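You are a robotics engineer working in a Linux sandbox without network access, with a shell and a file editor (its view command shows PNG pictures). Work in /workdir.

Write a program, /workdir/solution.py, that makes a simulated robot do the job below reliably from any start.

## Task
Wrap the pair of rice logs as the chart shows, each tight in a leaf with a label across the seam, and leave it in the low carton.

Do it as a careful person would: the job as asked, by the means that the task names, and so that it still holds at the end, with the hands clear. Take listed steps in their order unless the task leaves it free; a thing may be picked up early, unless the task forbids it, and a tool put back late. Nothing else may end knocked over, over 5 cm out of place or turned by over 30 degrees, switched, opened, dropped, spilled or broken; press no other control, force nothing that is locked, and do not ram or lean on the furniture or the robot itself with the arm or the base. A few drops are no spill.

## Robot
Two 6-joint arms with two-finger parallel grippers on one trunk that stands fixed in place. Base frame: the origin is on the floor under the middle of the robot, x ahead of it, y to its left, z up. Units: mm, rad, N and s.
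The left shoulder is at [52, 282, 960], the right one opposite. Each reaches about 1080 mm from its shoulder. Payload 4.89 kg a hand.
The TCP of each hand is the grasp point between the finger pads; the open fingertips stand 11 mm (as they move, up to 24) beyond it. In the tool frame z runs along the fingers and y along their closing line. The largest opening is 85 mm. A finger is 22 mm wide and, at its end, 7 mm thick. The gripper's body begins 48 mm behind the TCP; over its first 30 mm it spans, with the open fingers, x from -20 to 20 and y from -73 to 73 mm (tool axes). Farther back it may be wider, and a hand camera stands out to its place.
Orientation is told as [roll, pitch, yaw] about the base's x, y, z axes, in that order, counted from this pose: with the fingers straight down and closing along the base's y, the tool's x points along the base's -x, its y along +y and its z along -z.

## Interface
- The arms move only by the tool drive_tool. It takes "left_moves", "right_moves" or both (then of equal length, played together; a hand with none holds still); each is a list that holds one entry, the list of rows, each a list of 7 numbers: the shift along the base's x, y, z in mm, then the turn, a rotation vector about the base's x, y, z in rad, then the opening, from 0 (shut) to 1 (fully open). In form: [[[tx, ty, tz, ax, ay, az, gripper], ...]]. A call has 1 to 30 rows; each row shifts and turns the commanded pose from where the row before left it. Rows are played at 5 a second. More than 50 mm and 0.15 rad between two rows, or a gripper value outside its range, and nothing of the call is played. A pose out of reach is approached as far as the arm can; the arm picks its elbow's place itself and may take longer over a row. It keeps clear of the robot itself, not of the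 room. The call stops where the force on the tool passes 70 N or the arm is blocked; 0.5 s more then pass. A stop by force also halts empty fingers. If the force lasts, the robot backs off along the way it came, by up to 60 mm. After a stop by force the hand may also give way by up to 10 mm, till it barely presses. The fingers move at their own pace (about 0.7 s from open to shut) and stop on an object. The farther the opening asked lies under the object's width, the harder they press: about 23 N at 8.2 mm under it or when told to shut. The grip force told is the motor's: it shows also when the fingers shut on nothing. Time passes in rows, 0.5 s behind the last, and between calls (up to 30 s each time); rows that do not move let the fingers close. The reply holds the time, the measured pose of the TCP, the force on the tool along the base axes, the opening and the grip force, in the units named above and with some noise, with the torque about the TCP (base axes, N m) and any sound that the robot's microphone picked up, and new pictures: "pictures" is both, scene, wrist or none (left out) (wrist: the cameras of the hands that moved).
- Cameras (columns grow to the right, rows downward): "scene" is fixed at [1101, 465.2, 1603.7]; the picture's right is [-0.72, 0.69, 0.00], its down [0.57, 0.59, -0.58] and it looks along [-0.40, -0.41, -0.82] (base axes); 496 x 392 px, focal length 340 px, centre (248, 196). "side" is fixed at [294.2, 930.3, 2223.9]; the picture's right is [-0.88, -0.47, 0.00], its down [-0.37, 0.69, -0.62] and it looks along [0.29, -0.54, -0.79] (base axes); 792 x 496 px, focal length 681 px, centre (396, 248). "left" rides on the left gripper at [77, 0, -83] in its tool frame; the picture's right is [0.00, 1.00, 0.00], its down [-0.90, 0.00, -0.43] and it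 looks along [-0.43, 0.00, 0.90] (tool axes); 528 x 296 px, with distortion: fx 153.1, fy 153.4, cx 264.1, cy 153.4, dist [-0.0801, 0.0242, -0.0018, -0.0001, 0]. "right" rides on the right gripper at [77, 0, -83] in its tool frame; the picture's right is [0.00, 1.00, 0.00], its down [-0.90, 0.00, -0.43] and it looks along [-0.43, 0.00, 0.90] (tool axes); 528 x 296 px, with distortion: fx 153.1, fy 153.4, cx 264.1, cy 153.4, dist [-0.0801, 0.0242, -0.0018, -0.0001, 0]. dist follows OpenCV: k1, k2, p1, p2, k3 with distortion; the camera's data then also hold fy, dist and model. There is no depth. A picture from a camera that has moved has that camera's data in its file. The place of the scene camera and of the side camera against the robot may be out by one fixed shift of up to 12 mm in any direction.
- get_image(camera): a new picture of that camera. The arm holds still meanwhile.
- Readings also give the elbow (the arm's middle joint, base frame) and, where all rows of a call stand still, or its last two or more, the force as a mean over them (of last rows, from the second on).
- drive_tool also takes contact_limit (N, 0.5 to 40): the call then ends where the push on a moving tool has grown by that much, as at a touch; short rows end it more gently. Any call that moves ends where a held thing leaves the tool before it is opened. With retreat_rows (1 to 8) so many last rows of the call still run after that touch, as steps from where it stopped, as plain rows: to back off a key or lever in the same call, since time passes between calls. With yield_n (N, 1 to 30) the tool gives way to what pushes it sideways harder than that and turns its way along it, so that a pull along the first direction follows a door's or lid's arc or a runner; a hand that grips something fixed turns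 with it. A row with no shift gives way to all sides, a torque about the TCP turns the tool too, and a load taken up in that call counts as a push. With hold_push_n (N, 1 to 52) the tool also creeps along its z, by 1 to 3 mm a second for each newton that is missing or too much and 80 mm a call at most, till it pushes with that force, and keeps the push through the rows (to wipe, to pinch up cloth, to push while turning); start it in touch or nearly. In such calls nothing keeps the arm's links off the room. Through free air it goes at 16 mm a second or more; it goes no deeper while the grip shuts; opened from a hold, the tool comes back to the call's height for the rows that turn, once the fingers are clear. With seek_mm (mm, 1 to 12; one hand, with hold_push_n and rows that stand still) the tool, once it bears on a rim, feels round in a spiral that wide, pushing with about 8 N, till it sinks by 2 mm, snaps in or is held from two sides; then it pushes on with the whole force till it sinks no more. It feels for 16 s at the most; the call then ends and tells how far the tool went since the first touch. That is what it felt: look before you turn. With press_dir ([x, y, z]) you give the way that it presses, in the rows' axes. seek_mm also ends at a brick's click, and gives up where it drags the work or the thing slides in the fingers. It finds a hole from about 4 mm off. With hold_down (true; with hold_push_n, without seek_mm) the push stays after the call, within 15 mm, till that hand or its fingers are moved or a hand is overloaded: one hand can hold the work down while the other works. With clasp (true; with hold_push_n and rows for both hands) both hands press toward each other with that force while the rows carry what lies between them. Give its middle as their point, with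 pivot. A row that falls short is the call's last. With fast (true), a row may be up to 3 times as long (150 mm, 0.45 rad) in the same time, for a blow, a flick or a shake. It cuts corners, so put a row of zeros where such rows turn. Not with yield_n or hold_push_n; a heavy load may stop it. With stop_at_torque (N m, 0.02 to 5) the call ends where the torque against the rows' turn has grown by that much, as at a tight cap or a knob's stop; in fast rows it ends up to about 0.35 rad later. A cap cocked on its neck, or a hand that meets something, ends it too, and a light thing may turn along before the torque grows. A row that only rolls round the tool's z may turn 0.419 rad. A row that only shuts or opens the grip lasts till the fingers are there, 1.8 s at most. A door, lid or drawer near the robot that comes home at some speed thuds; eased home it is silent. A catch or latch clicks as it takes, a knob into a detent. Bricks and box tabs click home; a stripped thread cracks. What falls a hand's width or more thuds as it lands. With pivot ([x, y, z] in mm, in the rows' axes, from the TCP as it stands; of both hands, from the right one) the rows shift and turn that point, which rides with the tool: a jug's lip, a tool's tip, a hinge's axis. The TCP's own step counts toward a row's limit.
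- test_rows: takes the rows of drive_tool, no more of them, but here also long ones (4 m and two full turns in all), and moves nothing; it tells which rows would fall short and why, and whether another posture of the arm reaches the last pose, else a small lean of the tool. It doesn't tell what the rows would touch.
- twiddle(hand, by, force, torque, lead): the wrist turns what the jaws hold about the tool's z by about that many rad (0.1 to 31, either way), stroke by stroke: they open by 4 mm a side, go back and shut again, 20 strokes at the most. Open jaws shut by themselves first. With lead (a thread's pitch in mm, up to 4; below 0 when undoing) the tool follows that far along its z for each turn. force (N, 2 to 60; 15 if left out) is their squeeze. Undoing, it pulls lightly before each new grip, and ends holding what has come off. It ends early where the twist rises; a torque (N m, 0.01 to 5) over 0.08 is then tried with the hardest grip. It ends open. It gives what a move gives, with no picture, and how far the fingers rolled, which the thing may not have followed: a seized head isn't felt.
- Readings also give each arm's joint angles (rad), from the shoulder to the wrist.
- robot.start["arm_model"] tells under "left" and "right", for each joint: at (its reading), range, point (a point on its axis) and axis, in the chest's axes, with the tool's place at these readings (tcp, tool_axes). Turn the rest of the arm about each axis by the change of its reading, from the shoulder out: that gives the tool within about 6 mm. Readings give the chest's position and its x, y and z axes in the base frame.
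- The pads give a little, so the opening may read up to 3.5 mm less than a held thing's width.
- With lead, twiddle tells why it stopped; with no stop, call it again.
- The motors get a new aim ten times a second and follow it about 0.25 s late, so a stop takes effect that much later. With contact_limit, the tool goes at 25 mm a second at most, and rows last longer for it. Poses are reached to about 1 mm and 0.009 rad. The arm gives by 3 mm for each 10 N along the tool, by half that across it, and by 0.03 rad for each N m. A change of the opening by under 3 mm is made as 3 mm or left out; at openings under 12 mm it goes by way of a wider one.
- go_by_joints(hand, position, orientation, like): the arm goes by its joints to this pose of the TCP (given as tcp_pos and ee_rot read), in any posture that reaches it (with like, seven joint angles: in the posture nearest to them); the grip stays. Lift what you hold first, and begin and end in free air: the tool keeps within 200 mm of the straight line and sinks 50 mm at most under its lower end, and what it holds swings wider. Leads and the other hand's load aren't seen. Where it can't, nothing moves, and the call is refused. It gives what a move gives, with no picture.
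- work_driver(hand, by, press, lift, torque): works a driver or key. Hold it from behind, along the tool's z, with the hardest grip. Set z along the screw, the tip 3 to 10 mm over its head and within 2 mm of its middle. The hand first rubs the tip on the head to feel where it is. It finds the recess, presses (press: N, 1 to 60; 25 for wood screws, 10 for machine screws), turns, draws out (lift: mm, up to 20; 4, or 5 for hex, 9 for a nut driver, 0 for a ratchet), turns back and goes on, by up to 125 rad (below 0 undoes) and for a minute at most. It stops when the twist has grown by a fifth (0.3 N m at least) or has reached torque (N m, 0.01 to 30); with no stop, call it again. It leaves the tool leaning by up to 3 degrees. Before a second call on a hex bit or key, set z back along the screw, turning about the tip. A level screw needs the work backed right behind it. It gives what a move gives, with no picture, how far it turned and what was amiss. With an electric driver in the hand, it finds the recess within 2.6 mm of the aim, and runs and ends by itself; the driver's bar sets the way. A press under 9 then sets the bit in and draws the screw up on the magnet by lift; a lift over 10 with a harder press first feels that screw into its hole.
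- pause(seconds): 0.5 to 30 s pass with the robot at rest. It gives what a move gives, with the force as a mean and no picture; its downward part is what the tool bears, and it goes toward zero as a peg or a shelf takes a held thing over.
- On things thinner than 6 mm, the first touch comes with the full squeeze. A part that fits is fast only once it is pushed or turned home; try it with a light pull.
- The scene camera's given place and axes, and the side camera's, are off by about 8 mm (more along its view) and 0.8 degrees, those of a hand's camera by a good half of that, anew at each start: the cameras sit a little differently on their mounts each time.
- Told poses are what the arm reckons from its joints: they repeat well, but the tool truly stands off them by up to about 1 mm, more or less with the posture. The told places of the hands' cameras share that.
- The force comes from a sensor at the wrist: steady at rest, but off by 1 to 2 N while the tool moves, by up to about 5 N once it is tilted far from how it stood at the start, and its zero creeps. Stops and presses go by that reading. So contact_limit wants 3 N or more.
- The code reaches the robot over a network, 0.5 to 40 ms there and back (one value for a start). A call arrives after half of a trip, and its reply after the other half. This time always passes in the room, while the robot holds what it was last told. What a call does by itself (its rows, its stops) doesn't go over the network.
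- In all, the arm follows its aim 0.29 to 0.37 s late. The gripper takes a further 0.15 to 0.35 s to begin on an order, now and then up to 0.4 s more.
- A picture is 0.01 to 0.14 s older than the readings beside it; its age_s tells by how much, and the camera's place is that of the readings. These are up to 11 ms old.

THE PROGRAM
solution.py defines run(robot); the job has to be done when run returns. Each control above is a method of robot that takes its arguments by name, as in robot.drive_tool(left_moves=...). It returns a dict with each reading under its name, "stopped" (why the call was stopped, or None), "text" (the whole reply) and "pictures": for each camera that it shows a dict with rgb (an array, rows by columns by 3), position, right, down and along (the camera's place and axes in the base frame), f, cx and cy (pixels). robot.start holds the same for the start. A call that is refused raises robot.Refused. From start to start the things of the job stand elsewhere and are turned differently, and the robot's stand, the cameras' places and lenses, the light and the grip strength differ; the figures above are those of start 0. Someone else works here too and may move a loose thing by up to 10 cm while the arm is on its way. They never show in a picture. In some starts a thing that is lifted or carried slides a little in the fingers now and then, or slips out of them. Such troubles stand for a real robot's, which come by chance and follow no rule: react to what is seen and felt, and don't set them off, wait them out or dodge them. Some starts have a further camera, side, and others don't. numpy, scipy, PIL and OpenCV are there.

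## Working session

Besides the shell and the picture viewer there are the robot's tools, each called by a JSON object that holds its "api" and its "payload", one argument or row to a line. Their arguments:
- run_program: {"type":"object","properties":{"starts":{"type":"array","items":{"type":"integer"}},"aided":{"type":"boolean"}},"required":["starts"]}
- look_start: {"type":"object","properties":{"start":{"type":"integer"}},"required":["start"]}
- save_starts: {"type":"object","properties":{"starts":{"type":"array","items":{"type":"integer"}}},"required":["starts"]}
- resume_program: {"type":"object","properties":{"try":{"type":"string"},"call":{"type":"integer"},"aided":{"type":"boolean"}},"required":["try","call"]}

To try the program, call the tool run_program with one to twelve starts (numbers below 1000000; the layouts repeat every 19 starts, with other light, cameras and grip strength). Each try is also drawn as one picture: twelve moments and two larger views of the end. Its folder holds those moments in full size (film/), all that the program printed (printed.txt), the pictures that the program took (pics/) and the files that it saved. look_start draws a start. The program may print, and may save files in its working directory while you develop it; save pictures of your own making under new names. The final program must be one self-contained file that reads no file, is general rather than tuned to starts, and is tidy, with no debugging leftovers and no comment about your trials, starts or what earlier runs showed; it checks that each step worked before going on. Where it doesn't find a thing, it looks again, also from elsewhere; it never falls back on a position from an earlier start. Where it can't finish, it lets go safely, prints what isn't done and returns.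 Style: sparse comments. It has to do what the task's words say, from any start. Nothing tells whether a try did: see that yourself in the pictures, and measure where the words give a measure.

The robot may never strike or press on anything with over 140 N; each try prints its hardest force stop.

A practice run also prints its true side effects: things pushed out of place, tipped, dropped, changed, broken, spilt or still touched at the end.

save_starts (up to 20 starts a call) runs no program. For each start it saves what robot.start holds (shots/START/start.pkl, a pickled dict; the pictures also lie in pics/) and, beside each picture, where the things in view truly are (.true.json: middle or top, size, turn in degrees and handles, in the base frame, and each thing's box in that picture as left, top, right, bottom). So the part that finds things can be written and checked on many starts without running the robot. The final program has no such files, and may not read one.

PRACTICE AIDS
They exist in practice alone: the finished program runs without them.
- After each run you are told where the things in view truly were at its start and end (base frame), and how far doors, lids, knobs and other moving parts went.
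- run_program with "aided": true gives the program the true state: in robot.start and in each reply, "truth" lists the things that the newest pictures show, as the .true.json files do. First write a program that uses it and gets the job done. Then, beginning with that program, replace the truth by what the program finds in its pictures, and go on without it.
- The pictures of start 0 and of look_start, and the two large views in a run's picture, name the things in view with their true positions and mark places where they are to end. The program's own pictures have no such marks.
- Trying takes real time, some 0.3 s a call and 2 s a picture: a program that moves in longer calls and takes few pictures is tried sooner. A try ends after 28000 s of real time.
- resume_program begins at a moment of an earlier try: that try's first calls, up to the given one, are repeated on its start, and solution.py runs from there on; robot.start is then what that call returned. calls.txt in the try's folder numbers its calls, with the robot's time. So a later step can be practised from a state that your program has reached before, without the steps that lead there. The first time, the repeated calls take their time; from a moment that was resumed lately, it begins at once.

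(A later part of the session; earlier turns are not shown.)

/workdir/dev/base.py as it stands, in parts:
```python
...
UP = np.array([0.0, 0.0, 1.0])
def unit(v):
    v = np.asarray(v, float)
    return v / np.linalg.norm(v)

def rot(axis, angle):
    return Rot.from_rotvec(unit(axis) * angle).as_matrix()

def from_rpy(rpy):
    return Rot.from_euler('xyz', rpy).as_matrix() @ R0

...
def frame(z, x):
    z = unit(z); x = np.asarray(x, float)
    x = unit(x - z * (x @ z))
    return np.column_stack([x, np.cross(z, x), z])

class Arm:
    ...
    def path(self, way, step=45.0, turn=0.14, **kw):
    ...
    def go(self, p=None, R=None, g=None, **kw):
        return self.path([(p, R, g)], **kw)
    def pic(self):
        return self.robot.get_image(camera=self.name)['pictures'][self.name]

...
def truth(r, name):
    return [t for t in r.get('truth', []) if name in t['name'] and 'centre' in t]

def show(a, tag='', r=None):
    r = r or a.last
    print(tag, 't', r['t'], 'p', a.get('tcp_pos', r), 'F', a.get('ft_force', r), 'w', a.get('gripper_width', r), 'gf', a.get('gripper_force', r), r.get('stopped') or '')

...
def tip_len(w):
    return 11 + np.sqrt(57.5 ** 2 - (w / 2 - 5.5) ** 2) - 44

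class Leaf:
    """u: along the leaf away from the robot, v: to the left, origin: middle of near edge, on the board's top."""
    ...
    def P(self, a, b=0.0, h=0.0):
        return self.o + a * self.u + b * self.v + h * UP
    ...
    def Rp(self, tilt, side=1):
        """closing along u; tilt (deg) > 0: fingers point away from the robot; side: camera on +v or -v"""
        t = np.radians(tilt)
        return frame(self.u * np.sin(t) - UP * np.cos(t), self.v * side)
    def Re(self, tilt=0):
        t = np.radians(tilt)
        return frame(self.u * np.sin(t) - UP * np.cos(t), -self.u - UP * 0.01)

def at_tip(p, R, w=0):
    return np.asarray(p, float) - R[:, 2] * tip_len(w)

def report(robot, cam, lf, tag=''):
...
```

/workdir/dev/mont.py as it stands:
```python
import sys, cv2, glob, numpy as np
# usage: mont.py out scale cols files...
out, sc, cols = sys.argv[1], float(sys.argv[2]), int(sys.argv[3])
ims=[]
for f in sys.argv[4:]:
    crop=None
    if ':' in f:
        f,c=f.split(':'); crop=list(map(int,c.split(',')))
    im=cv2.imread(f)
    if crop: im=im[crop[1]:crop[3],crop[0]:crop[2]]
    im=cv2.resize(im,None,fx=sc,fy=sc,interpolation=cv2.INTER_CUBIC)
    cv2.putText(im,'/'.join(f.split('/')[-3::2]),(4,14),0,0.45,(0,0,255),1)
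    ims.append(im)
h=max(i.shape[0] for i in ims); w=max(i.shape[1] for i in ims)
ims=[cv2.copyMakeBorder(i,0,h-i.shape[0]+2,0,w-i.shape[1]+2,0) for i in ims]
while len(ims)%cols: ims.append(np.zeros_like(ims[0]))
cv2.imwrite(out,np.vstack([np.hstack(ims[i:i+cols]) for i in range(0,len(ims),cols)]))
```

View /workdir/tmp/a.png

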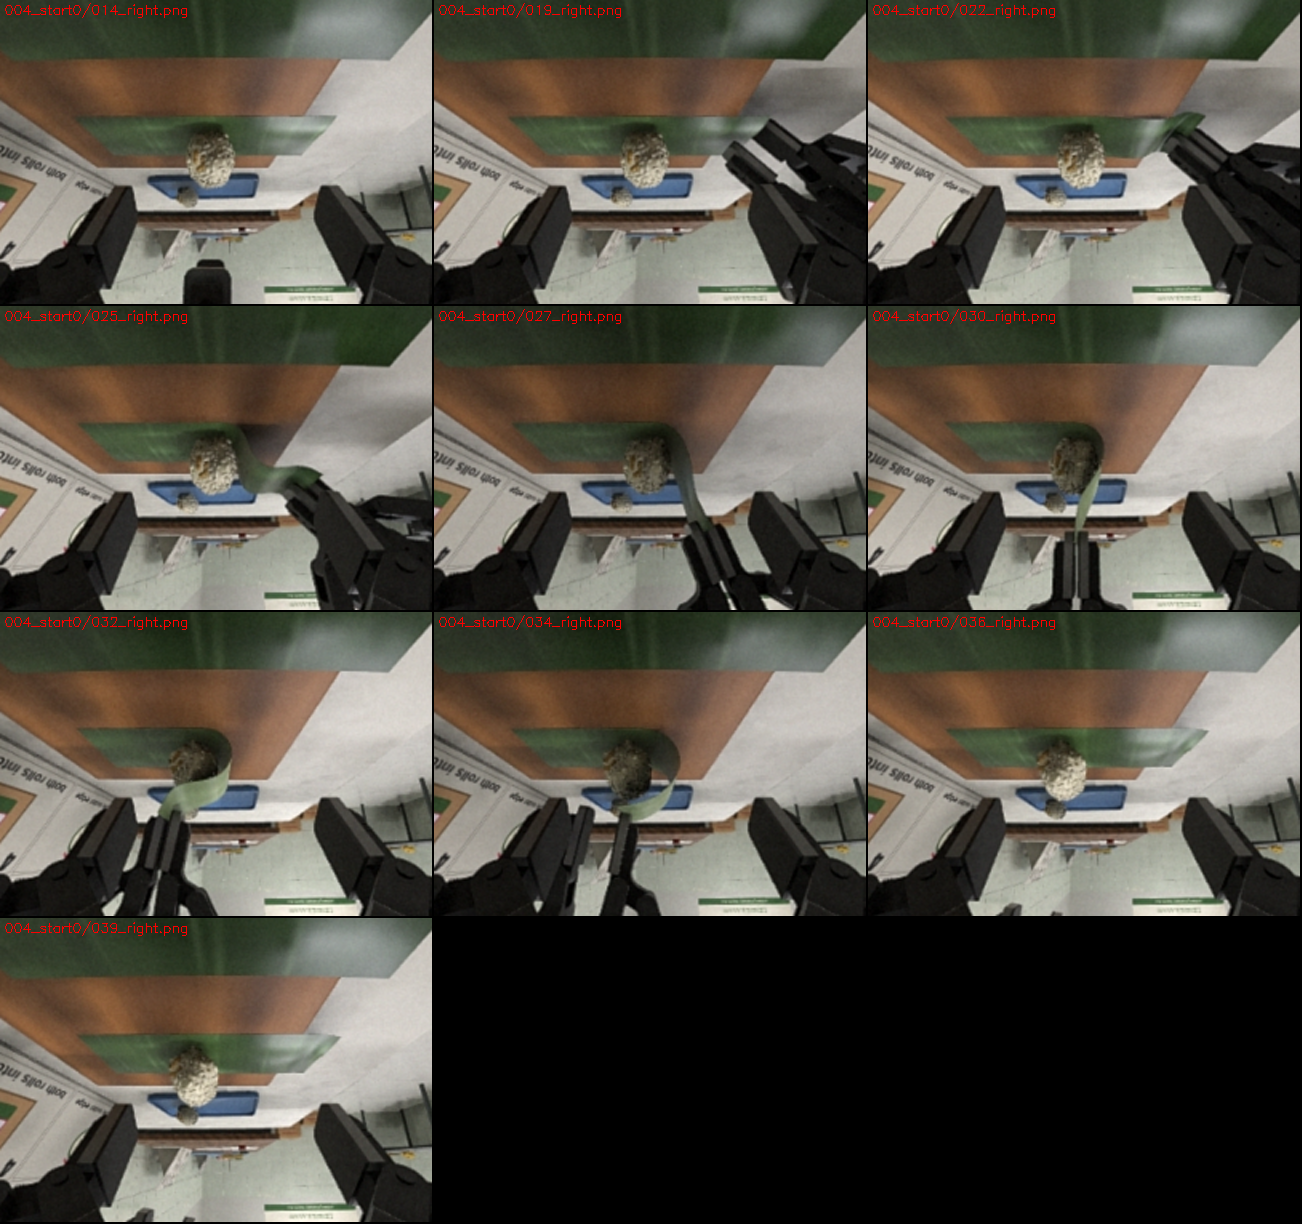

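```bash
cd /workdir; cat >> dev/base.py <<'EOF'

class Label:
    def __init__(self, t):
        c = np.array(t['own_corners'])
        self.top = (c[0] + c[1]) / 2
        self.d = unit((c[2] + c[3]) / 2 - self.top)
        self.w = unit(np.cross(UP, self.d))
        self.n = np.cross(self.d, self.w)

def labels(robot, cam, tag=''):
    r = robot.get_image(camera=cam)
    print(tag, [t['own_corners'] for t in truth(r, 'sticky label')])
EOF
cat > dev/e4.py <<'EOF'
def run(robot):
    L, Rr = Arm(robot, 'left'), Arm(robot, 'right')
    lf = Leaf(min(truth(robot.start, 'leaf'), key=lambda t: t['centre'][1]))
    lb = Label(min(truth(robot.start, 'sticky label'), key=lambda t: t['centre'][0]))
    print(lb.top, lb.d, lb.w, lb.n)
    R = frame(lb.d, lb.w)
    Rr.go(at_tip(lb.top - 80 * lb.d, R), R, 20/85)
    Rr.go(at_tip(lb.top - 10 * lb.d, R), R, step=20); show(Rr)
    labels(robot, 'right', 'before')
    Rr.go(at_tip(lb.top + 12 * lb.d, R), R, step=8); show(Rr)
    Rr.go(g=0); show(Rr)
    labels(robot, 'right', 'pinch')
    for i in range(4):
        Rr.go(Rr.p + 8 * lb.n + 3 * lb.d, step=3); show(Rr)
        labels(robot, 'right', 'peel')
    Rr.go(Rr.p + 25 * lb.n, step=5); show(Rr)
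    labels(robot, 'right', 'peel')
    Rr.go(Rr.p + 50 * UP, step=15); show(Rr)
    labels(robot, 'right', 'up')
    z = -lf.v * np.sin(0.75) - UP * np.cos(0.75)
    L.go(lf.P(70, 150, 150), frame(z, lf.v))
    L.go(lf.P(70, 60, 62), step=20); show(L)
    R = lf.Rp(50, -1)
    Rr.go(at_tip(lf.P(40, -100, 120), R), R)
    Rr.go(at_tip(lf.P(40, 0, 50), R), R, step=20); show(Rr)
    report(robot, 'left', lf, 'over')
    Rr.go(g=20/85); show(Rr)
    report(robot, 'left', lf, 'opened')
    robot.pause(seconds=2)
    report(robot, 'left', lf, 'opened')
    Rr.pic()
EOF
cat dev/base.py dev/e4.py > solution.py
```

```text
(no output)
```

{"api": "run_program", "payload": {
  "starts": [0],
  "aided": true
}}

```text
start 0: the program ran to its end; ended at 30 s after 28 calls; force stops 0; side effects: wr label is still touched; picture: runs/005_start0/film.png
truly, at the start (base frame, mm): low carton top [732.0, -216.0, 744.0], turned -65.0 degrees; long banana leaf middle [794.0, 118.0, 765.0], its own corners [[879.0, 146.0, 765.0], [714.0, 159.0, 765.0], [709.0, 89.0, 765.0], [874.0, 77.0, 765.0]], 100% lying open; long banana leaf middle [785.0, -2.0, 765.0], its own corners [[870.0, 27.0, 765.0], [705.0, 39.0, 765.0], [700.0, -30.0, 765.0], [865.0, -43.0, 765.0]], 100% lying open; sticky rice log middle [785.0, 368.0, 760.0], turned 2.0 degrees; sticky rice log middle [855.0, 371.0, 760.0], turned 2.0 degrees; sticky label middle [892.0, -253.0, 834.0], its own corners [[871.0, -263.0, 858.0], [896.0, -276.0, 858.0], [913.0, -243.0, 809.0], [888.0, -230.0, 809.0]], 73% lying open; sticky label middle [941.0, -277.0, 834.0], its own corners [[920.0, -288.0, 858.0], [945.0, -300.0, 858.0], [961.0, -267.0, 809.0], [936.0, -254.0, 809.0]], 70% lying open; small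 blue tray middle [820.0, 370.0, 745.0], turned -88.0 degrees; wrapping board middle [817.0, 56.0, 752.0], turned -94.0 degrees; low carton middle [732.0, -216.0, 760.0], turned -65.0 degrees; wrapping chart middle [1075.0, 243.0, 873.0], turned -90.0 degrees
truly, at the end (base frame, mm): low carton top [732.0, -216.0, 744.0], turned -65.0 degrees; long banana leaf middle [794.0, 118.0, 765.0], its own corners [[879.0, 146.0, 765.0], [714.0, 159.0, 765.0], [709.0, 89.0, 765.0], [874.0, 77.0, 765.0]], 100% lying open; long banana leaf middle [785.0, -2.0, 765.0], its own corners [[870.0, 27.0, 765.0], [705.0, 39.0, 765.0], [700.0, -30.0, 765.0], [865.0, -43.0, 765.0]], 100% lying open; sticky rice log middle [785.0, 368.0, 760.0], turned 2.0 degrees; sticky rice log middle [855.0, 371.0, 760.0], turned 2.0 degrees; sticky label middle [763.0, 1.0, 810.0], its own corners [[737.0, -11.0, 830.0], [739.0, 17.0, 830.0], [787.0, 13.0, 790.0], [785.0, -15.0, 791.0]], 88% lying open; sticky label middle [941.0, -277.0, 834.0], its own corners [[920.0, -288.0, 858.0], [945.0, -300.0, 858.0], [961.0, -267.0, 809.0], [936.0, -254.0, 809.0]], 70% lying open; wrapping board middle [817.0, 56.0, 752.0], turned -94.0 degrees; low carton middle [732.0, -216.0, 760.0], turned -65.0 degrees; label holder middle [947.0, -204.0, 791.0], turned -27.0 degrees; small blue tray middle [820.0, 370.0, 745.0], turned -88.0 degrees; wrapping chart middle [1075.0, 243.0, 873.0], turned -90.0 degrees
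[897.0, -275.0, 859.0], [913.0, -243.0, 809.0], [888.0, -230.0, 809.0]], [[920.0, -288.0, 858.0], [945.0, -300.0, 858.0], [961.0, -267.0, 809.0], [936.0, -254.0, 809.0]]]
 t 8.8 p [ 883.7 -268.7  870.2] F [-0.1 -0.8 -1.8] w 1.3 gf 24.1 
peel [[[875.0, -255.0, 861.0], [900.0, -268.0, 861.0], [913.0, -243.0, 809.0], [888.0, -230.0, 809.0]], [[920.0, -288.0, 858.0], [945.0, -300.0, 858.0], [961.0, -267.0, 809.0], [936.0, -254.0, 809.0]]]
 t 10.0 p [ 887.3 -261.7  873. ] F [-0.7 -0.5 -1.4] w 1.3 gf 22.9 
peel [[[879.0, -248.0, 864.0], [904.0, -261.0, 864.0], [913.0, -242.0, 809.0], [888.0, -230.0, 809.0]], [[920.0, -288.0, 858.0], [945.0, -300.0, 858.0], [961.0, -267.0, 809.0], [936.0, -254.0, 809.0]]]
 t 11.2 p [ 890.8 -254.6  875.1] F [-0.4 -0.8 -2.4] w 1.3 gf 22.5 
peel [[[883.0, -241.0, 865.0], [908.0, -254.0, 865.0], [913.0, -242.0, 809.0], [888.0, -230.0, 809.0]], [[920.0, -288.0, 858.0], [945.0, -300.0, 858.0], [961.0, -267.0, 809.0], [936.0, -254.0, 809.0]]]
 t 12.4 p [ 894.6 -246.9  877. ] F [-1.2 -0.7 -4.3] w 1.3 gf 23.4 
peel [[[887.0, -234.0, 867.0], [911.0, -246.0, 867.0], [913.0, -242.0, 808.0], [888.0, -230.0, 809.0]], [[920.0, -288.0, 858.0], [945.0, -300.0, 858.0], [961.0, -267.0, 809.0], [936.0, -254.0, 809.0]]]
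 t 14.0 p [ 902.8 -229.8  892.6] F [-0.3 -0.9 -1.8] w 1.3 gf 22.8 
peel [[[895.0, -216.0, 883.0], [920.0, -229.0, 883.0], [931.0, -206.0, 827.0], [906.0, -193.0, 827.0]], [[920.0, -288.0, 858.0], [945.0, -300.0, 858.0], [961.0, -267.0, 809.0], [936.0, -254.0, 809.0]]]
 t 15.4 p [ 903.1 -230.   942.4] F [-0.3 -0.6 -1.8] w 1.3 gf 22.5 
up [[[895.0, -217.0, 933.0], [920.0, -229.0, 933.0], [933.0, -203.0, 878.0], [908.0, -190.0, 878.0]], [[920.0, -288.0, 858.0], [945.0, -300.0, 858.0], [961.0, -267.0, 809.0], [936.0, -254.0, 809.0]]]
 t 20.5 p [776.5  59.2 826.8] F [-1.1  1.3  1. ] w 85.1 gf 0.0 
 t 26.5 p [721.6   2.3 829.5] F [ 1.6 -0.6 -1. ] w 1.3 gf 22.5 
over  leaf [165.3  35.1   0. ] [-0.1 34.6  0. ] [  0.1 -34.6   0. ] [165.6 -35.1   0. ] top 1 label [ 28.5 -12.4  57. ] [29.4 15.8 57. ] [77.6 15.4 18. ] [ 77.7 -12.7  19. ]
 t 27.9 p [722.6   1.6 830.1] F [ 1.6 -0.3 -1. ] w 20.5 gf 0.1 
opened  leaf [165.3  35.1   0. ] [-0.1 34.6  0. ] [  0.1 -34.6   0. ] [165.6 -35.1   0. ] top 1 label [ 35.6 -12.8  65. ] [35.5 15.2 65. ] [83.6 14.9 25. ] [ 83.7 -13.2  26. ]
opened  leaf [165.3  35.1   0. ] [-0.1 34.6  0. ] [  0.1 -34.6   0. ] [165.6 -35.1   0. ] top 1 label [ 35.6 -12.8  65. ] [35.5 15.2 65. ] [83.6 14.9 25. ] [ 83.7 -13.2  26. ]
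```

```bash
cd /workdir; head -8 runs/005_start0/printed.txt | cut -c1-200; P=runs/005_start0/pics; python3 dev/mont.py tmp/a.png 1.6 3 $(ls $P/*_right.png | sed -n '2p;3p;7p;9p;10p' | sed 's/$/:130,60,400,250/') $(ls $P/*_left.png | tail -n 1 | sed 's/$/:130,60,400,250/')
```

```text
[ 883.5 -269.5  858. ] [ 0.2765416   0.53681605 -0.7970905 ] [-0.88897456  0.45795659  0.        ] [0.36503285 0.70859318 0.60385986]
 t 5.3 p [ 874.3 -287.6  885. ] F [-0.5 -0.3 -1.5] w 20.1 gf 0.1 
before [[[871.0, -263.0, 858.0], [896.0, -276.0, 858.0], [913.0, -243.0, 809.0], [888.0, -230.0, 809.0]], [[920.0, -288.0, 858.0], [945.0, -300.0, 858.0], [961.0, -267.0, 809.0], [936.0, -254.0, 809.0
 t 6.5 p [ 879.8 -276.   868.6] F [-0.9 -0.8 -1.5] w 20.1 gf 0.0 
 t 7.7 p [ 879.9 -276.   868.5] F [-0.8 -0.7 -1.3] w 1.3 gf 23.2 
pinch [[[872.0, -262.0, 859.0], [897.0, -275.0, 859.0], [913.0, -243.0, 809.0], [888.0, -230.0, 809.0]], [[920.0, -288.0, 858.0], [945.0, -300.0, 858.0], [961.0, -267.0, 809.0], [936.0, -254.0, 809.0]
 t 8.8 p [ 883.7 -268.7  870.2] F [-0.1 -0.8 -1.8] w 1.3 gf 24.1 
peel [[[875.0, -255.0, 861.0], [900.0, -268.0, 861.0], [913.0, -243.0, 809.0], [888.0, -230.0, 809.0]], [[920.0, -288.0, 858.0], [945.0, -300.0, 858.0], [961.0, -267.0, 809.0], [936.0, -254.0, 809.0]]
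```

View /workdir/tmp/a.png

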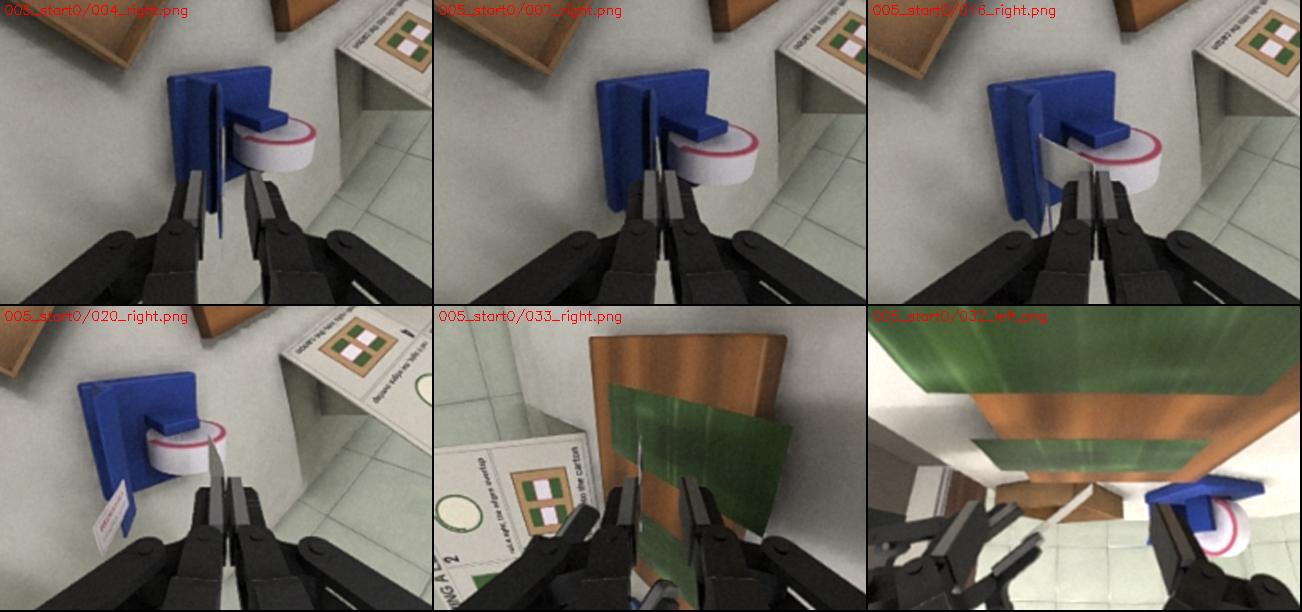

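```bash
cd /workdir; pip list 2>/dev/null | head -30; which gcc g++ cc; cat > dev/kin.py <<'EOF'
class Kin:
    def __init__(self, start, name):
        m = start['arm_model'][name]
        self.idx = [i for i, a in enumerate(m['axis']) if np.linalg.norm(a) > 0.5]
        C, o = np.array(start['chest axes']).T, np.array(start['chest position'])
        self.q0 = np.array(m['at'])[self.idx]
        self.lim = np.array(m['range'])[self.idx]
        self.pts = np.array(m['point'])[self.idx] @ C.T + o
        self.axes = np.array([unit(C @ m['axis'][i]) for i in self.idx])
        self.tcp = C @ m['tcp'] + o
        self.tool = Rot.from_matrix(C @ np.array(m['tool_axes']).T).as_matrix()
    def fk(self, q):
        R, t = np.eye(3), np.zeros(3)
        pts, axes = [], []
        for S, c, a in zip(Rot.from_rotvec(self.axes * (q - self.q0)[:, None]).as_matrix(), self.pts, self.axes):
            pts.append(R @ c + t); axes.append(R @ a)
            t = t + R @ (c - S @ c); R = R @ S
        return R @ self.tcp + t, R @ self.tool, np.array(pts), np.array(axes)
    def ik(self, p, R, q=None):
        q = self.q0.copy() if q is None else q.copy()
        for _ in range(60):
            tp, tR, pts, axes = self.fk(q)
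            e = np.r_[p - tp, 300 * Rot.from_matrix(R @ tR.T).as_rotvec()]
            if np.linalg.norm(e) < 0.3:
                return q
            J = np.vstack([np.cross(axes, tp - pts).T, 300 * axes.T])
            dq = J.T @ np.linalg.solve(J @ J.T + 50 * np.eye(6), e)
            q = np.clip(q + dq * min(1, 0.4 / np.abs(dq).max()), self.lim[:, 0], self.lim[:, 1])
        return None
EOF
cat > tmp/k.py <<'EOF'
exec(open('dev/base.py').read()); exec(open('dev/kin.py').read())
import pickle
st=pickle.load(open('shots/0/start.pkl','rb'))
K={n:Kin(st,n) for n in ('left','right')}
def maxx(n,y,z,R):
    q=None; best=None
    for x in range(600,1150,10):
        q=K[n].ik(np.array([x,y,z])-R[:,2]*23,R,q)
        if q is None or q[2]<0.3: break
        best=x
    return best
for side in (0,20,35,50):
  print('left hand, lean',side, ' (cols: roll tilt +45,+20,0,-20,-45), rows y')
  for y in (-125,0,120,280):
    row=[]
    for t in (45,20,0,-20,-45):
        R=rot([0,1,0],-np.radians(t))@rot([1,0,0],-np.radians(side))@frame([0,0,-1],[0,1,0])
        row.append(maxx('left',y,782,R))
    print('  ',y,row)
EOF
python3 tmp/k.py
python3 - <<'EOF'
import pickle
for s in range(19):
    d=pickle.load(open(f'/workdir/shots/{s}/start.pkl','rb'))
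    print(s,d['left_tcp_pos'],d['right_tcp_pos'],d['chest position'],d['chest axes'][0],list(d['pictures']), d['pictures']['scene']['position'],d['pictures']['scene']['rgb'].shape,d['pictures']['left']['f'],d['pictures']['left']['rgb'].shape)
EOF
```

```text
left hand, lean 0  (cols: roll tilt +45,+20,0,-20,-45), rows y
   -125 [950, 880, 790, 690, None]
   0 [1030, 950, 870, 770, 650]
   120 [1080, 1010, 920, 820, 700]
   280 [1120, 1050, 960, 860, 740]
left hand, lean 20  (cols: roll tilt +45,+20,0,-20,-45), rows y
   -125 [990, 930, 850, 760, 650]
   0 [1050, 990, 910, 820, 710]
   120 [1090, 1030, 950, 850, 740]
   280 [1120, 1050, 970, 870, 760]
left hand, lean 35  (cols: roll tilt +45,+20,0,-20,-45), rows y
   -125 [990, 940, 880, 810, 710]
   0 [1040, 1000, 930, 850, 750]
   120 [1080, 1030, 960, 880, 780]
   280 [1100, 1040, 970, 890, 780]
left hand, lean 50  (cols: roll tilt +45,+20,0,-20,-45), rows y
   -125 [970, 940, 900, 850, 770]
   0 [1020, 990, 950, 890, 800]
   120 [1050, 1020, 970, 900, 820]
   280 [1070, 1030, 970, 900, 810]
0 [669.3, 249.1, 1011.0] [560.3, -245.3, 1100.2] [0.0, 0.1, 960.0] [1.0, -0.0004, 0.0] ['scene', 'right', 'left', 'side'] [1101.   465.2 1603.7] (392, 496, 3) 153.1 (296, 528, 3)
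1 [544.4, 133.3, 1096.6] [477.0, -372.7, 1089.6] [-0.1, 0.1, 960.1] [1.0, 0.0, 0.0] ['scene', 'right', 'left', 'side'] [ 726.8  428.9 1623. ] (392, 496, 3) 153.1 (296, 528, 3)
2 [517.9, 214.4, 1085.6] [675.0, -410.7, 1042.7] [0.1, -0.1, 960.0] [1.0, 0.0, 0.0] ['scene', 'right', 'left', 'side'] [ 569.1  736.1 1380. ] (392, 496, 3) 153.1 (296, 528, 3)
3 [622.5, 317.4, 1102.5] [533.7, -171.4, 1030.4] [0.0, -0.0, 960.1] [1.0, -0.0004, 0.0] ['scene', 'right', 'left', 'side'] [ 473.1 -436.3 1508.7] (392, 496, 3) 153.1 (296, 528, 3)
4 [417.5, 582.5, 1139.4] [509.4, -232.5, 1098.0] [-0.1, 0.0, 959.9] [1.0, -0.0004, 0.0] ['scene', 'right', 'left', 'side'] [ 348.1 1236.4 1644.4] (392, 496, 3) 153.1 (296, 528, 3)
5 [394.7, 595.7, 1068.0] [578.1, -312.3, 1027.4] [0.1, 0.1, 959.7] [1.0, 0.0, 0.0] ['scene', 'right', 'left', 'side'] [  28.3  730.5 1954.2] (392, 496, 3) 153.1 (296, 528, 3)
6 [543.0, 140.2, 1018.7] [611.3, -296.3, 1035.5] [-0.2, 0.1, 960.0] [1.0, -0.0004, 0.0] ['scene', 'right', 'left', 'side'] [ 148.9 1287.6 1737.9] (392, 496, 3) 153.1 (296, 528, 3)
7 [637.7, 361.3, 1056.6] [675.1, -198.8, 1039.9] [0.1, 0.1, 960.1] [1.0, -0.0004, 0.0] ['scene', 'right', 'left', 'side'] [ 272.3  656.2 1354. ] (392, 496, 3) 153.1 (296, 528, 3)
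8 [672.5, 275.2, 1071.2] [624.6, -329.2, 1027.6] [0.2, -0.0, 959.9] [1.0, -0.0004, 0.0] ['scene', 'right', 'left', 'side'] [ 638.8 -662.5 1483.8] (392, 496, 3) 153.1 (296, 528, 3)
9 [622.6, 416.9, 1019.2] [546.4, -124.9, 1040.0] [0.0, -0.0, 960.1] [1.0, -0.0004, 0.0] ['scene', 'right', 'left', 'side'] [ 243.8  791.  1345.7] (392, 496, 3) 153.1 (296, 528, 3)
10 [603.0, 287.8, 1075.1] [587.1, -227.8, 1006.6] [-0.2, 0.1, 960.0] [1.0, -0.0004, 0.0] ['scene', 'right', 'left', 'side'] [ 732.  -479.  1528.6] (392, 496, 3) 153.1 (296, 528, 3)
11 [589.8, 215.6, 1049.1] [588.2, -184.4, 1051.2] [0.0, 0.1, 959.9] [1.0, -0.0004, 0.0] ['scene', 'right', 'left', 'side'] [ 687.1  812.8 1383.2] (392, 496, 3) 153.1 (296, 528, 3)
12 [658.5, 270.9, 1004.7] [648.7, -340.0, 1093.4] [-0.0, -0.0, 959.9] [1.0, -0.0004, 0.0] ['scene', 'right', 'left', 'side'] [ 685.6 -508.6 1654.9] (392, 496, 3) 153.1 (296, 528, 3)
13 [668.8, 221.8, 1060.5] [589.3, -281.9, 1007.5] [-0.0, -0.1, 960.1] [1.0, -0.0004, 0.0] ['scene', 'right', 'left', 'side'] [ 597.5  640.  1544.5] (392, 496, 3) 153.1 (296, 528, 3)
14 [565.3, 246.9, 1063.8] [662.8, -291.7, 1074.9] [-0.0, -0.1, 959.8] [1.0, -0.0004, 0.0] ['scene', 'right', 'left', 'side'] [ 919.5  641.1 1469.4] (392, 496, 3) 153.1 (296, 528, 3)
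15 [648.7, 408.7, 1094.9] [606.0, -189.8, 1097.0] [-0.1, -0.0, 959.9] [1.0, -0.0004, 0.0] ['scene', 'right', 'left', 'side'] [ 284.7 -133.7 1610.9] (392, 496, 3) 153.1 (296, 528, 3)
16 [566.0, 206.8, 1047.0] [591.9, -333.5, 1101.1] [0.1, 0.1, 960.0] [1.0, -0.0004, 0.0] ['scene', 'right', 'left', 'side'] [ 489.9  604.2 1884. ] (392, 496, 3) 153.1 (296, 528, 3)
17 [625.0, 288.6, 1002.5] [646.6, -294.2, 1048.9] [-0.1, -0.2, 960.0] [1.0, -0.0004, 0.0] ['scene', 'right', 'left', 'side'] [ 717.1 -514.4 1580.6] (392, 496, 3) 153.1 (296, 528, 3)
18 [587.1, 234.3, 1074.3] [642.2, -304.0, 996.9] [0.2, 0.0, 959.9] [1.0, -0.0004, 0.0] ['scene', 'right', 'left', 'side'] [ 531.3  802.6 1400.3] (392, 496, 3) 153.1 (296, 528, 3)which: no gcc in (/usr/local/sbin:/usr/local/bin:/usr/sbin:/usr/bin:/sbin:/bin)
which: no g++ in (/usr/local/sbin:/usr/local/bin:/usr/sbin:/usr/bin:/sbin:/bin)
which: no cc in (/usr/local/sbin:/usr/local/bin:/usr/sbin:/usr/bin:/sbin:/bin)
```

```bash
cd /workdir; cat >> dev/base.py <<'EOF'

def finger(lf, a, h, t, w, b=0.0, side=1, lean=0.0, which=1):
    """Pose that puts the inner tip edge of the finger on the +u side (which=1), -u side (-1) or the middle (0) at (a, b, h)."""
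    R = rot(lf.v, -np.radians(t)) @ rot(lf.u, -np.radians(lean)) @ frame(-UP, lf.v * side)
    fwd = R[:, 1] * side
    return lf.P(a, b, h) - R[:, 2] * tip_len(w) - fwd * which * w / 2, R, w / 85

def turned(pose, c, axis, ang):
    S = rot(axis, np.radians(ang))
    return c + S @ (pose[0] - c), S @ pose[1], None
EOF
cat > dev/e5.py <<'EOF'
def run(robot):
    L, Rr = Arm(robot, 'left'), Arm(robot, 'right')
    lf = Leaf(max(truth(robot.start, 'leaf'), key=lambda t: t['centre'][1]))
    s = 98
    R = from_rpy([0, 0, np.radians(2)])
    L.path([([785, 368, 850], R, 70/85)]); L.go([785, 368, 769], R, step=20)
    L.go(g=55/85)
    L.go([785, 368, 830], step=15)
    L.go(lf.P(s + 1, 0, 60), lf.Re())
    L.go(lf.P(s + 1, 0, 25.5), step=10)
    L.go(g=70/85)
    L.go(lf.P(s, 0, 100), step=20)
    z = lf.v * np.sin(0.75) - UP * np.cos(0.75)
    Ro = frame(z, -lf.v)
    Rr.go(lf.P(70, -150, 150), Ro)
    Rr.go(lf.P(75, -75, 62), Ro, step=20); show(Rr)
    report(robot, 'right', lf, 'placed')
    L.path([finger(lf, -30, 40, 45, 0)])
    L.path([finger(lf, -15, -12, 45, 0), finger(lf, 3, -13, 45, 0)], step=10); show(L)
    report(robot, 'right', lf, 'under')
    L.path([finger(lf, 12, 3, 45, 0), finger(lf, 28, 24, 45, 0), finger(lf, 50, 38, 30, 0)], step=6); show(L)
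    report(robot, 'right', lf, 'up')
    L.path([finger(lf, s - 25, 40, 0, 0)], step=6); show(L)
    report(robot, 'right', lf, 'vertical')
    L.go(g=45/85)
    report(robot, 'right', lf, 'opened')
    L.path([finger(lf, s, 37, 0, 45), finger(lf, s + 12, 36, 0, 45), finger(lf, s + 19, 28, 0, 45)], step=5); show(L)
    report(robot, 'right', lf, 'over')
    L.path([finger(lf, s + 19, 17, 0, 45)], step=4); show(L)
    report(robot, 'right', lf, 'down')
    for w in (41, 37, 33):
        L.path([finger(lf, s + 18, 17, 0, w)], step=4); show(L)
    report(robot, 'right', lf, 'gripped')
EOF
cat dev/base.py dev/e5.py > solution.py
```

```text
(no output)
```

{"api": "run_program", "payload": {
  "starts": [0],
  "aided": true
}}

```text
start 0: the program ran to its end; ended at 37 s after 28 calls; force stops 0; side effects: wr leaf is still touched; picture: runs/006_start0/film.png
truly, at the start (base frame, mm): low carton top [732.0, -216.0, 744.0], turned -65.0 degrees; long banana leaf middle [794.0, 118.0, 765.0], its own corners [[879.0, 146.0, 765.0], [714.0, 159.0, 765.0], [709.0, 89.0, 765.0], [874.0, 77.0, 765.0]], 100% lying open; long banana leaf middle [785.0, -2.0, 765.0], its own corners [[870.0, 27.0, 765.0], [705.0, 39.0, 765.0], [700.0, -30.0, 765.0], [865.0, -43.0, 765.0]], 100% lying open; sticky rice log middle [785.0, 368.0, 760.0], turned 2.0 degrees; sticky rice log middle [855.0, 371.0, 760.0], turned 2.0 degrees; sticky label middle [892.0, -253.0, 834.0], its own corners [[871.0, -263.0, 858.0], [896.0, -276.0, 858.0], [913.0, -243.0, 809.0], [888.0, -230.0, 809.0]], 73% lying open; sticky label middle [941.0, -277.0, 834.0], its own corners [[920.0, -288.0, 858.0], [945.0, -300.0, 858.0], [961.0, -267.0, 809.0], [936.0, -254.0, 809.0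]], 70% lying open; small blue tray middle [820.0, 370.0, 745.0], turned -88.0 degrees; wrapping board middle [817.0, 56.0, 752.0], turned -94.0 degrees; low carton middle [732.0, -216.0, 760.0], turned -65.0 degrees; wrapping chart middle [1075.0, 243.0, 873.0], turned -90.0 degrees
truly, at the end (base frame, mm): low carton top [732.0, -216.0, 744.0], turned -65.0 degrees; long banana leaf middle [823.0, 116.0, 778.0], its own corners [[879.0, 147.0, 765.0], [833.0, 151.0, 779.0], [828.0, 81.0, 777.0], [874.0, 77.0, 765.0]], 55% lying open; long banana leaf middle [785.0, -2.0, 765.0], its own corners [[870.0, 27.0, 765.0], [705.0, 39.0, 765.0], [700.0, -30.0, 765.0], [865.0, -43.0, 765.0]], 100% lying open; sticky rice log middle [811.0, 117.0, 783.0], turned -4.0 degrees; sticky rice log middle [855.0, 371.0, 760.0], turned 2.0 degrees; sticky label middle [892.0, -253.0, 834.0], its own corners [[871.0, -263.0, 858.0], [896.0, -276.0, 858.0], [913.0, -243.0, 809.0], [888.0, -230.0, 809.0]], 73% lying open; sticky label middle [941.0, -277.0, 834.0], its own corners [[920.0, -288.0, 858.0], [945.0, -300.0, 858.0], [961.0, -267.0, 809.0], [936.0, -254.0, 809.0]], 70% lying open; wrapping board middle [817.0, 56.0, 752.0], turned -94.0 degrees; small blue tray middle [820.0, 370.0, 745.0], turned -88.0 degrees; low carton middle [732.0, -216.0, 760.0], turned -65.0 degrees; wrapping chart middle [1075.0, 243.0, 873.0], turned -90.0 degrees; label holder middle [947.0, -204.0, 791.0], turned -27.0 degrees
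 t 17.0 p [780.9  44.2 827.5] F [-0.8 -1.3 -1.5] w 85.1 gf 0.0 
placed  leaf [165.4  34.6   0. ] [-0.2 35.1  0. ] [  0.2 -35.1   0. ] [165.6 -34.6   0. ] top 1 log [98.7  0.5 17. ] yaw 0
 t 22.4 p [697.8 124.1 769.4] F [ 0.5  0.9 -1.2] w 0.0 gf 17.6 
under  leaf [165.4  34.6   0. ] [ 0.8 35.2  7. ] [  1.1 -35.    7. ] [165.6 -34.6   0. ] top 8 log [98.7  0.5 17. ] yaw 0
 t 26.0 p [749.4 120.2 824.5] F [ 0.   0.7 -0.9] w 0.0 gf 18.2 
up  leaf [165.4  34.6   0. ] [60.1 33.6 68. ] [ 58.4 -35.7  67. ] [165.6 -34.6   0. ] top 68 log [98.7  0.5 17. ] yaw 0
 t 27.8 p [784.4 118.4 829.1] F [-0.1 -0.2 -0.1] w 0.0 gf 18.1 
vertical  leaf [165.4  34.6   0. ] [100.1  35.7  56. ] [ 99.4 -34.6  58. ] [165.6 -34.6   0. ] top 58 log [98.7  0.5 17. ] yaw 0
opened  leaf [165.4  34.6   0. ] [122.1  36.3  47. ] [122.4 -33.8  49. ] [165.6 -34.6   0. ] top 49 log [98.7  0.5 17. ] yaw 0
 t 31.3 p [805.7 117.2 815.4] F [-0.8 -0.1  0.2] w 44.9 gf 0.0 
over  leaf [165.4  34.6   0. ] [126.1  36.6  24. ] [128.4 -33.4  24. ] [165.6 -34.6   0. ] top 35 log [98.7  0.5 17. ] yaw 0
 t 32.5 p [805.7 117.4 803.9] F [-0.3  0.3  0.4] w 44.9 gf 0.1 
down  leaf [165.4  34.6   0. ] [120.1  36.2  14. ] [119.3 -33.1  12. ] [165.6 -34.6   0. ] top 36 log [98.7  0.5 17. ] yaw 0
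 t 33.9 p [807.  116.4 804.7] F [-0.1  0.4  0.2] w 40.9 gf 0.2 
 t 35.2 p [808.5 116.5 805.2] F [-0.3  0.2  0.1] w 37.0 gf 0.0 
 t 36.6 p [810.6 116.2 805.8] F [-0.4  0.3  0.4] w 34.6 gf 4.2 
gripped  leaf [165.3  35.6   0. ] [119.1  36.1  14. ] [119.4 -34.1  12. ] [165.6 -34.6   0. ] top 38 log [99.7  0.5 18. ] yaw 0
```

```bash
cd /workdir; cat > dev/prof.py <<'EOF'
import sys, cv2, glob, numpy as np
# prof.py run cam cols scale crop first count : side views turned upright
run, cam, cols, sc = sys.argv[1], sys.argv[2], int(sys.argv[3]), float(sys.argv[4])
c = list(map(int, sys.argv[5].split(',')))
fs = sorted(glob.glob(f'runs/{run}_*/pics/*_{cam}.png'))
a = int(sys.argv[6]) if len(sys.argv) > 6 else 1
fs = fs[a:][:int(sys.argv[7]) if len(sys.argv) > 7 else 99]
ims = []
for f in fs:
    im = cv2.imread(f)[c[1]:c[3], c[0]:c[2]][::-1, ::-1]
    im = (255 * (im / 255.) ** 0.7).astype(np.uint8)
    im = cv2.resize(im, None, fx=sc, fy=sc, interpolation=cv2.INTER_CUBIC)
    cv2.putText(im, f.split('/')[-1][:3], (4, 14), 0, 0.5, (0, 0, 255), 1)
    ims.append(cv2.copyMakeBorder(im, 0, 2, 0, 2, 0))
while len(ims) % cols: ims.append(np.zeros_like(ims[0]))
o = np.vstack([np.hstack(ims[i:i + cols]) for i in range(0, len(ims), cols)])
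cv2.imwrite('tmp/a.png', o); print(o.shape, len(fs))
EOF
python3 dev/prof.py 006 right 3 2.4 195,110,365,220 2
```

```text
(798, 1230, 3) 7
```

View /workdir/tmp/a.png

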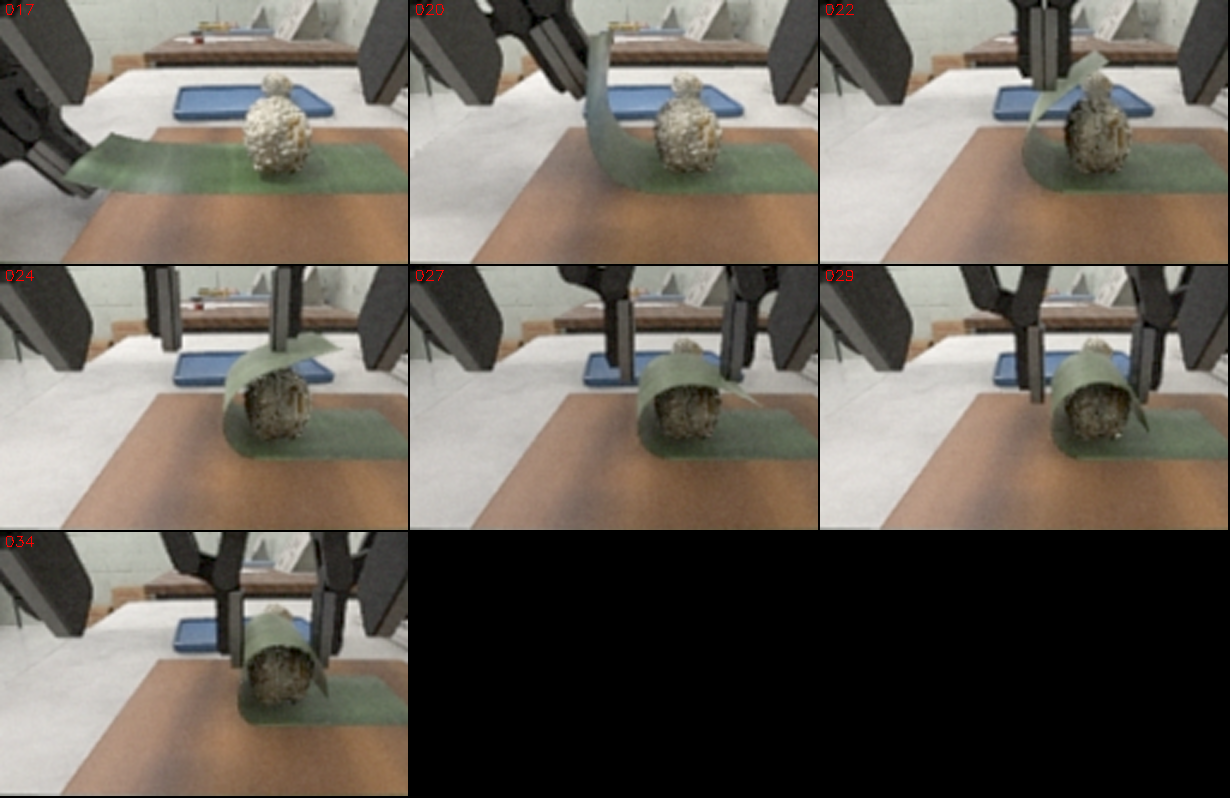

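```bash
cd /workdir; cat >> dev/base.py <<'EOF'

def prelude(robot, s, watch=75):
    L, Rr = Arm(robot, 'left'), Arm(robot, 'right')
    lf = Leaf(max(truth(robot.start, 'leaf'), key=lambda t: t['centre'][1]))
    R = from_rpy([0, 0, np.radians(2)])
    L.path([([785, 368, 850], R, 70/85), ([785, 368, 790], R), ([785, 368, 769], R), (None, None)])
    L.go(g=55/85)
    L.path([([785, 368, 800], R), ([785, 368, 830], R), (lf.P(s + 1, 0, 60), lf.Re()), (lf.P(s + 1, 0, 35), None), (lf.P(s + 1, 0, 28), None), (lf.P(s + 1, 0, 25.5), None)])
    L.go(g=70/85)
    L.go(lf.P(s, 0, 100), step=30)
    z = lf.v * np.sin(0.75) - UP * np.cos(0.75)
    Ro = frame(z, -lf.v)
    Rr.path([(lf.P(70, -150, 150), Ro), (lf.P(watch, -85, 62), Ro)])
    return L, Rr, lf
EOF
cat > dev/e6.py <<'EOF'
def run(robot):
    s = 102
    L, Rr, lf = prelude(robot, s)
    L.path([finger(lf, -30, 40, 45, 0)])
    L.path([finger(lf, -15, -12, 45, 0), finger(lf, 3, -13, 45, 0),finger(lf, 12, 3, 45, 0), finger(lf, 28, 24, 45, 0), finger(lf, 50, 38, 30, 0), finger(lf, s - 20, 39, 0, 0)], step=8); show(L)
    L.go(g=39/85)
    L.path([finger(lf, s + 6, 36, 0, 39), finger(lf, s + 12, 35, 0, 39), finger(lf, s + 19, 28, 0, 39)], step=4); show(L)
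    report(robot, 'right', lf, 'over')
    L.path([finger(lf, s + 18, 26, 0, 36), finger(lf, s + 18, 26, 0, 36), finger(lf, s + 18, 17, 0, 36)], step=3); show(L)
    report(robot, 'right', lf, 'down')
    L.go(g=33/85); show(L)
    report(robot, 'right', lf, 'gripped')
    L.go(L.p + 3 * UP); show(L)
    report(robot, 'right', lf, 'lifted')
    Rr.go(Rr.p - 60 * lf.v + 30 * UP)
    c = lf.P(s, 0, 0)
    L.path([turned((L.p, L.R), c, UP, -a) for a in (60, 120, 180)]); show(L)
    Rr.go(Rr.p + 60 * lf.v - 30 * UP - 20 * lf.u)
    report(robot, 'right', lf, 'turned')
    L.go(L.p - (s - 68) * lf.u, step=8)
    c = lf.P(68, 0, 20)
    for i in range(3):
        L.path([turned((L.p, L.R), c, lf.v, -15)], turn=0.07); show(L)
        report(robot, 'right', lf, 'tilt')
    L.go(L.p - 3 * UP); show(L)
    report(robot, 'right', lf, 'set')
    L.go(L.p - 8 * L.R[:, 2], g=38/85, step=1); show(L)
    report(robot, 'right', lf, 'open')
    L.go(L.p - 40 * L.R[:, 2], step=8); show(L)
    report(robot, 'right', lf, 'away')
EOF
cat dev/base.py dev/e6.py > solution.py
```

```text
(no output)
```

{"api": "run_program", "payload": {
  "starts": [0],
  "aided": true
}}

```text
start 0: the program ran to its end; ended at 45 s after 34 calls; force stops 0; side effects: none; picture: runs/007_start0/film.png
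truly, at the start (base frame, mm): low carton top [732.0, -216.0, 744.0], turned -65.0 degrees; long banana leaf middle [794.0, 118.0, 765.0], its own corners [[879.0, 146.0, 765.0], [714.0, 159.0, 765.0], [709.0, 89.0, 765.0], [874.0, 77.0, 765.0]], 100% lying open; long banana leaf middle [785.0, -2.0, 765.0], its own corners [[870.0, 27.0, 765.0], [705.0, 39.0, 765.0], [700.0, -30.0, 765.0], [865.0, -43.0, 765.0]], 100% lying open; sticky rice log middle [785.0, 368.0, 760.0], turned 2.0 degrees; sticky rice log middle [855.0, 371.0, 760.0], turned 2.0 degrees; sticky label middle [892.0, -253.0, 834.0], its own corners [[871.0, -263.0, 858.0], [896.0, -276.0, 858.0], [913.0, -243.0, 809.0], [888.0, -230.0, 809.0]], 73% lying open; sticky label middle [941.0, -277.0, 834.0], its own corners [[920.0, -288.0, 858.0], [945.0, -300.0, 858.0], [961.0, -267.0, 809.0], [936.0, -254.0, 809.0]], 70% lying open; small blue tray middle [820.0, 370.0, 745.0], turned -88.0 degrees; wrapping board middle [817.0, 56.0, 752.0], turned -94.0 degrees; low carton middle [732.0, -216.0, 760.0], turned -65.0 degrees; wrapping chart middle [1075.0, 243.0, 873.0], turned -90.0 degrees
truly, at the end (base frame, mm): low carton top [732.0, -216.0, 744.0], turned -65.0 degrees; long banana leaf middle [786.0, 139.0, 764.0], its own corners [[818.0, 56.0, 765.0], [824.0, 215.0, 751.0], [754.0, 217.0, 750.0], [748.0, 58.0, 765.0]], 100% lying open; long banana leaf middle [785.0, -2.0, 765.0], its own corners [[870.0, 27.0, 765.0], [705.0, 39.0, 765.0], [700.0, -30.0, 765.0], [865.0, -43.0, 765.0]], 100% lying open; sticky rice log middle [783.0, 118.0, 782.0], turned -97.0 degrees; sticky rice log middle [855.0, 371.0, 760.0], turned 2.0 degrees; sticky label middle [892.0, -253.0, 834.0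], its own corners [[871.0, -263.0, 858.0], [896.0, -276.0, 858.0], [913.0, -243.0, 809.0], [888.0, -230.0, 809.0]], 73% lying open; sticky label middle [941.0, -277.0, 834.0], its own corners [[920.0, -288.0, 858.0], [945.0, -300.0, 858.0], [961.0, -267.0, 809.0], [936.0, -254.0, 809.0]], 70% lying open; wrapping board middle [817.0, 56.0, 752.0], turned -94.0 degrees; low carton middle [732.0, -216.0, 760.0], turned -65.0 degrees; small blue tray middle [820.0, 370.0, 745.0], turned -88.0 degrees; label holder middle [947.0, -204.0, 791.0], turned -27.0 degrees; wrapping chart middle [1075.0, 243.0, 873.0], turned -90.0 degrees
 t 21.9 p [793.4 117.5 828.5] F [ 0.   0.1 -0.3] w 0.0 gf 18.3 
 t 25.2 p [813.  115.8 816.2] F [-0.4 -0.2  0.4] w 38.9 gf 0.0 
over  leaf [165.4  34.6   0. ] [143.2  35.9  32. ] [143.5 -34.3  32. ] [165.6 -34.6   0. ] top 35 log [102.7   0.8  17. ] yaw 0
 t 26.8 p [813.6 116.4 805.7] F [-0.2 -0.1  0.3] w 36.0 gf 0.1 
down  leaf [165.4  34.6   0. ] [130.2  35.9   3. ] [127.4 -33.5   1. ] [165.6 -34.6   0. ] top 35 log [102.7   0.8  17. ] yaw 0
 t 27.8 p [813.7 116.4 805.7] F [-0.1  0.   0.5] w 34.6 gf 4.2 
gripped  leaf [165.4  34.6   0. ] [127.2  35.7   2. ] [127.4 -33.5   1. ] [165.6 -34.6   0. ] top 35 log [102.7   0.8  17. ] yaw 0
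 t 28.6 p [813.8 116.3 808.5] F [-0.1 -0.2 -0.8] w 34.6 gf 4.3 
lifted  leaf [165.4  34.6   0. ] [128.2  35.8   5. ] [125.4 -33.6   4. ] [165.6 -34.6   0. ] top 38 log [102.7   0.8  20. ] yaw 0
 t 32.8 p [813.4 115.5 809.3] F [-0.2 -0.1 -0.4] w 34.6 gf 4.0 
turned  leaf [153.7 -49.5   0. ] [134.7 -23.9   3. ] [ 64.4 -23.2   6. ] [ 84.5 -62.8   0. ] top 38 log [102.8  -0.2  20. ] yaw -94
 t 36.7 p [773.3 118.  808.4] F [-0.1  0.1  0.2] w 34.6 gf 4.3 
tilt  leaf [108.6 -63.    0. ] [102.7 -25.3  11. ] [ 33.6 -26.5   1. ] [ 38.3 -62.3   1. ] top 43 log [68.8 -0.8 20. ] yaw -93
 t 38.1 p [768.  117.8 806. ] F [0.7 1.1 1.4] w 34.6 gf 3.5 
tilt  leaf [108.6 -64.    1. ] [102.9 -27.3  12. ] [ 35.6 -26.4   0. ] [ 38.3 -62.3   0. ] top 45 log [67.8 -0.9 21. ] yaw -93
 t 39.5 p [762.4 118.9 802.8] F [1.5 0.9 1.4] w 34.6 gf 4.2 
tilt  leaf [109.5 -61.9   3. ] [101.9 -27.4  15. ] [ 35.7 -27.4   0. ] [ 39.3 -62.2   0. ] top 48 log [66.8 -1.  22. ] yaw -93
 t 40.3 p [763.4 119.  800.6] F [2.9 0.4 3.7] w 35.3 gf 5.1 
set  leaf [111.4 -60.8   0. ] [102.6 -24.3  10. ] [ 35.6 -26.4   0. ] [ 41.4 -63.1   0. ] top 45 log [67.8 -0.9 21. ] yaw -93
 t 43.3 p [757.7 119.2 804.1] F [ 0.7  1.2 -1.4] w 38.0 gf 0.1 
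open  leaf [111.3 -59.8   0. ] [ 96.3 -32.8   2. ] [ 27.2 -21.    9. ] [ 41.4 -63.1   0. ] top 39 log [71.7 -0.6 17. ] yaw -93
 t 44.9 p [728.8 121.1 833.2] F [ 1.2  1.3 -1.7] w 38.0 gf 0.0 
away  leaf [111.3 -59.8   0. ] [105.3  99.2 -14. ] [ 35.4  95.9 -15. ] [ 41.4 -63.1   0. ] top 2 log [71.7 -0.6 17. ] yaw -93
```

```bash
cd /workdir; python3 dev/prof.py 007 right 3 2.4 185,110,355,220 1
```

```text
(1064, 1230, 3) 11
```

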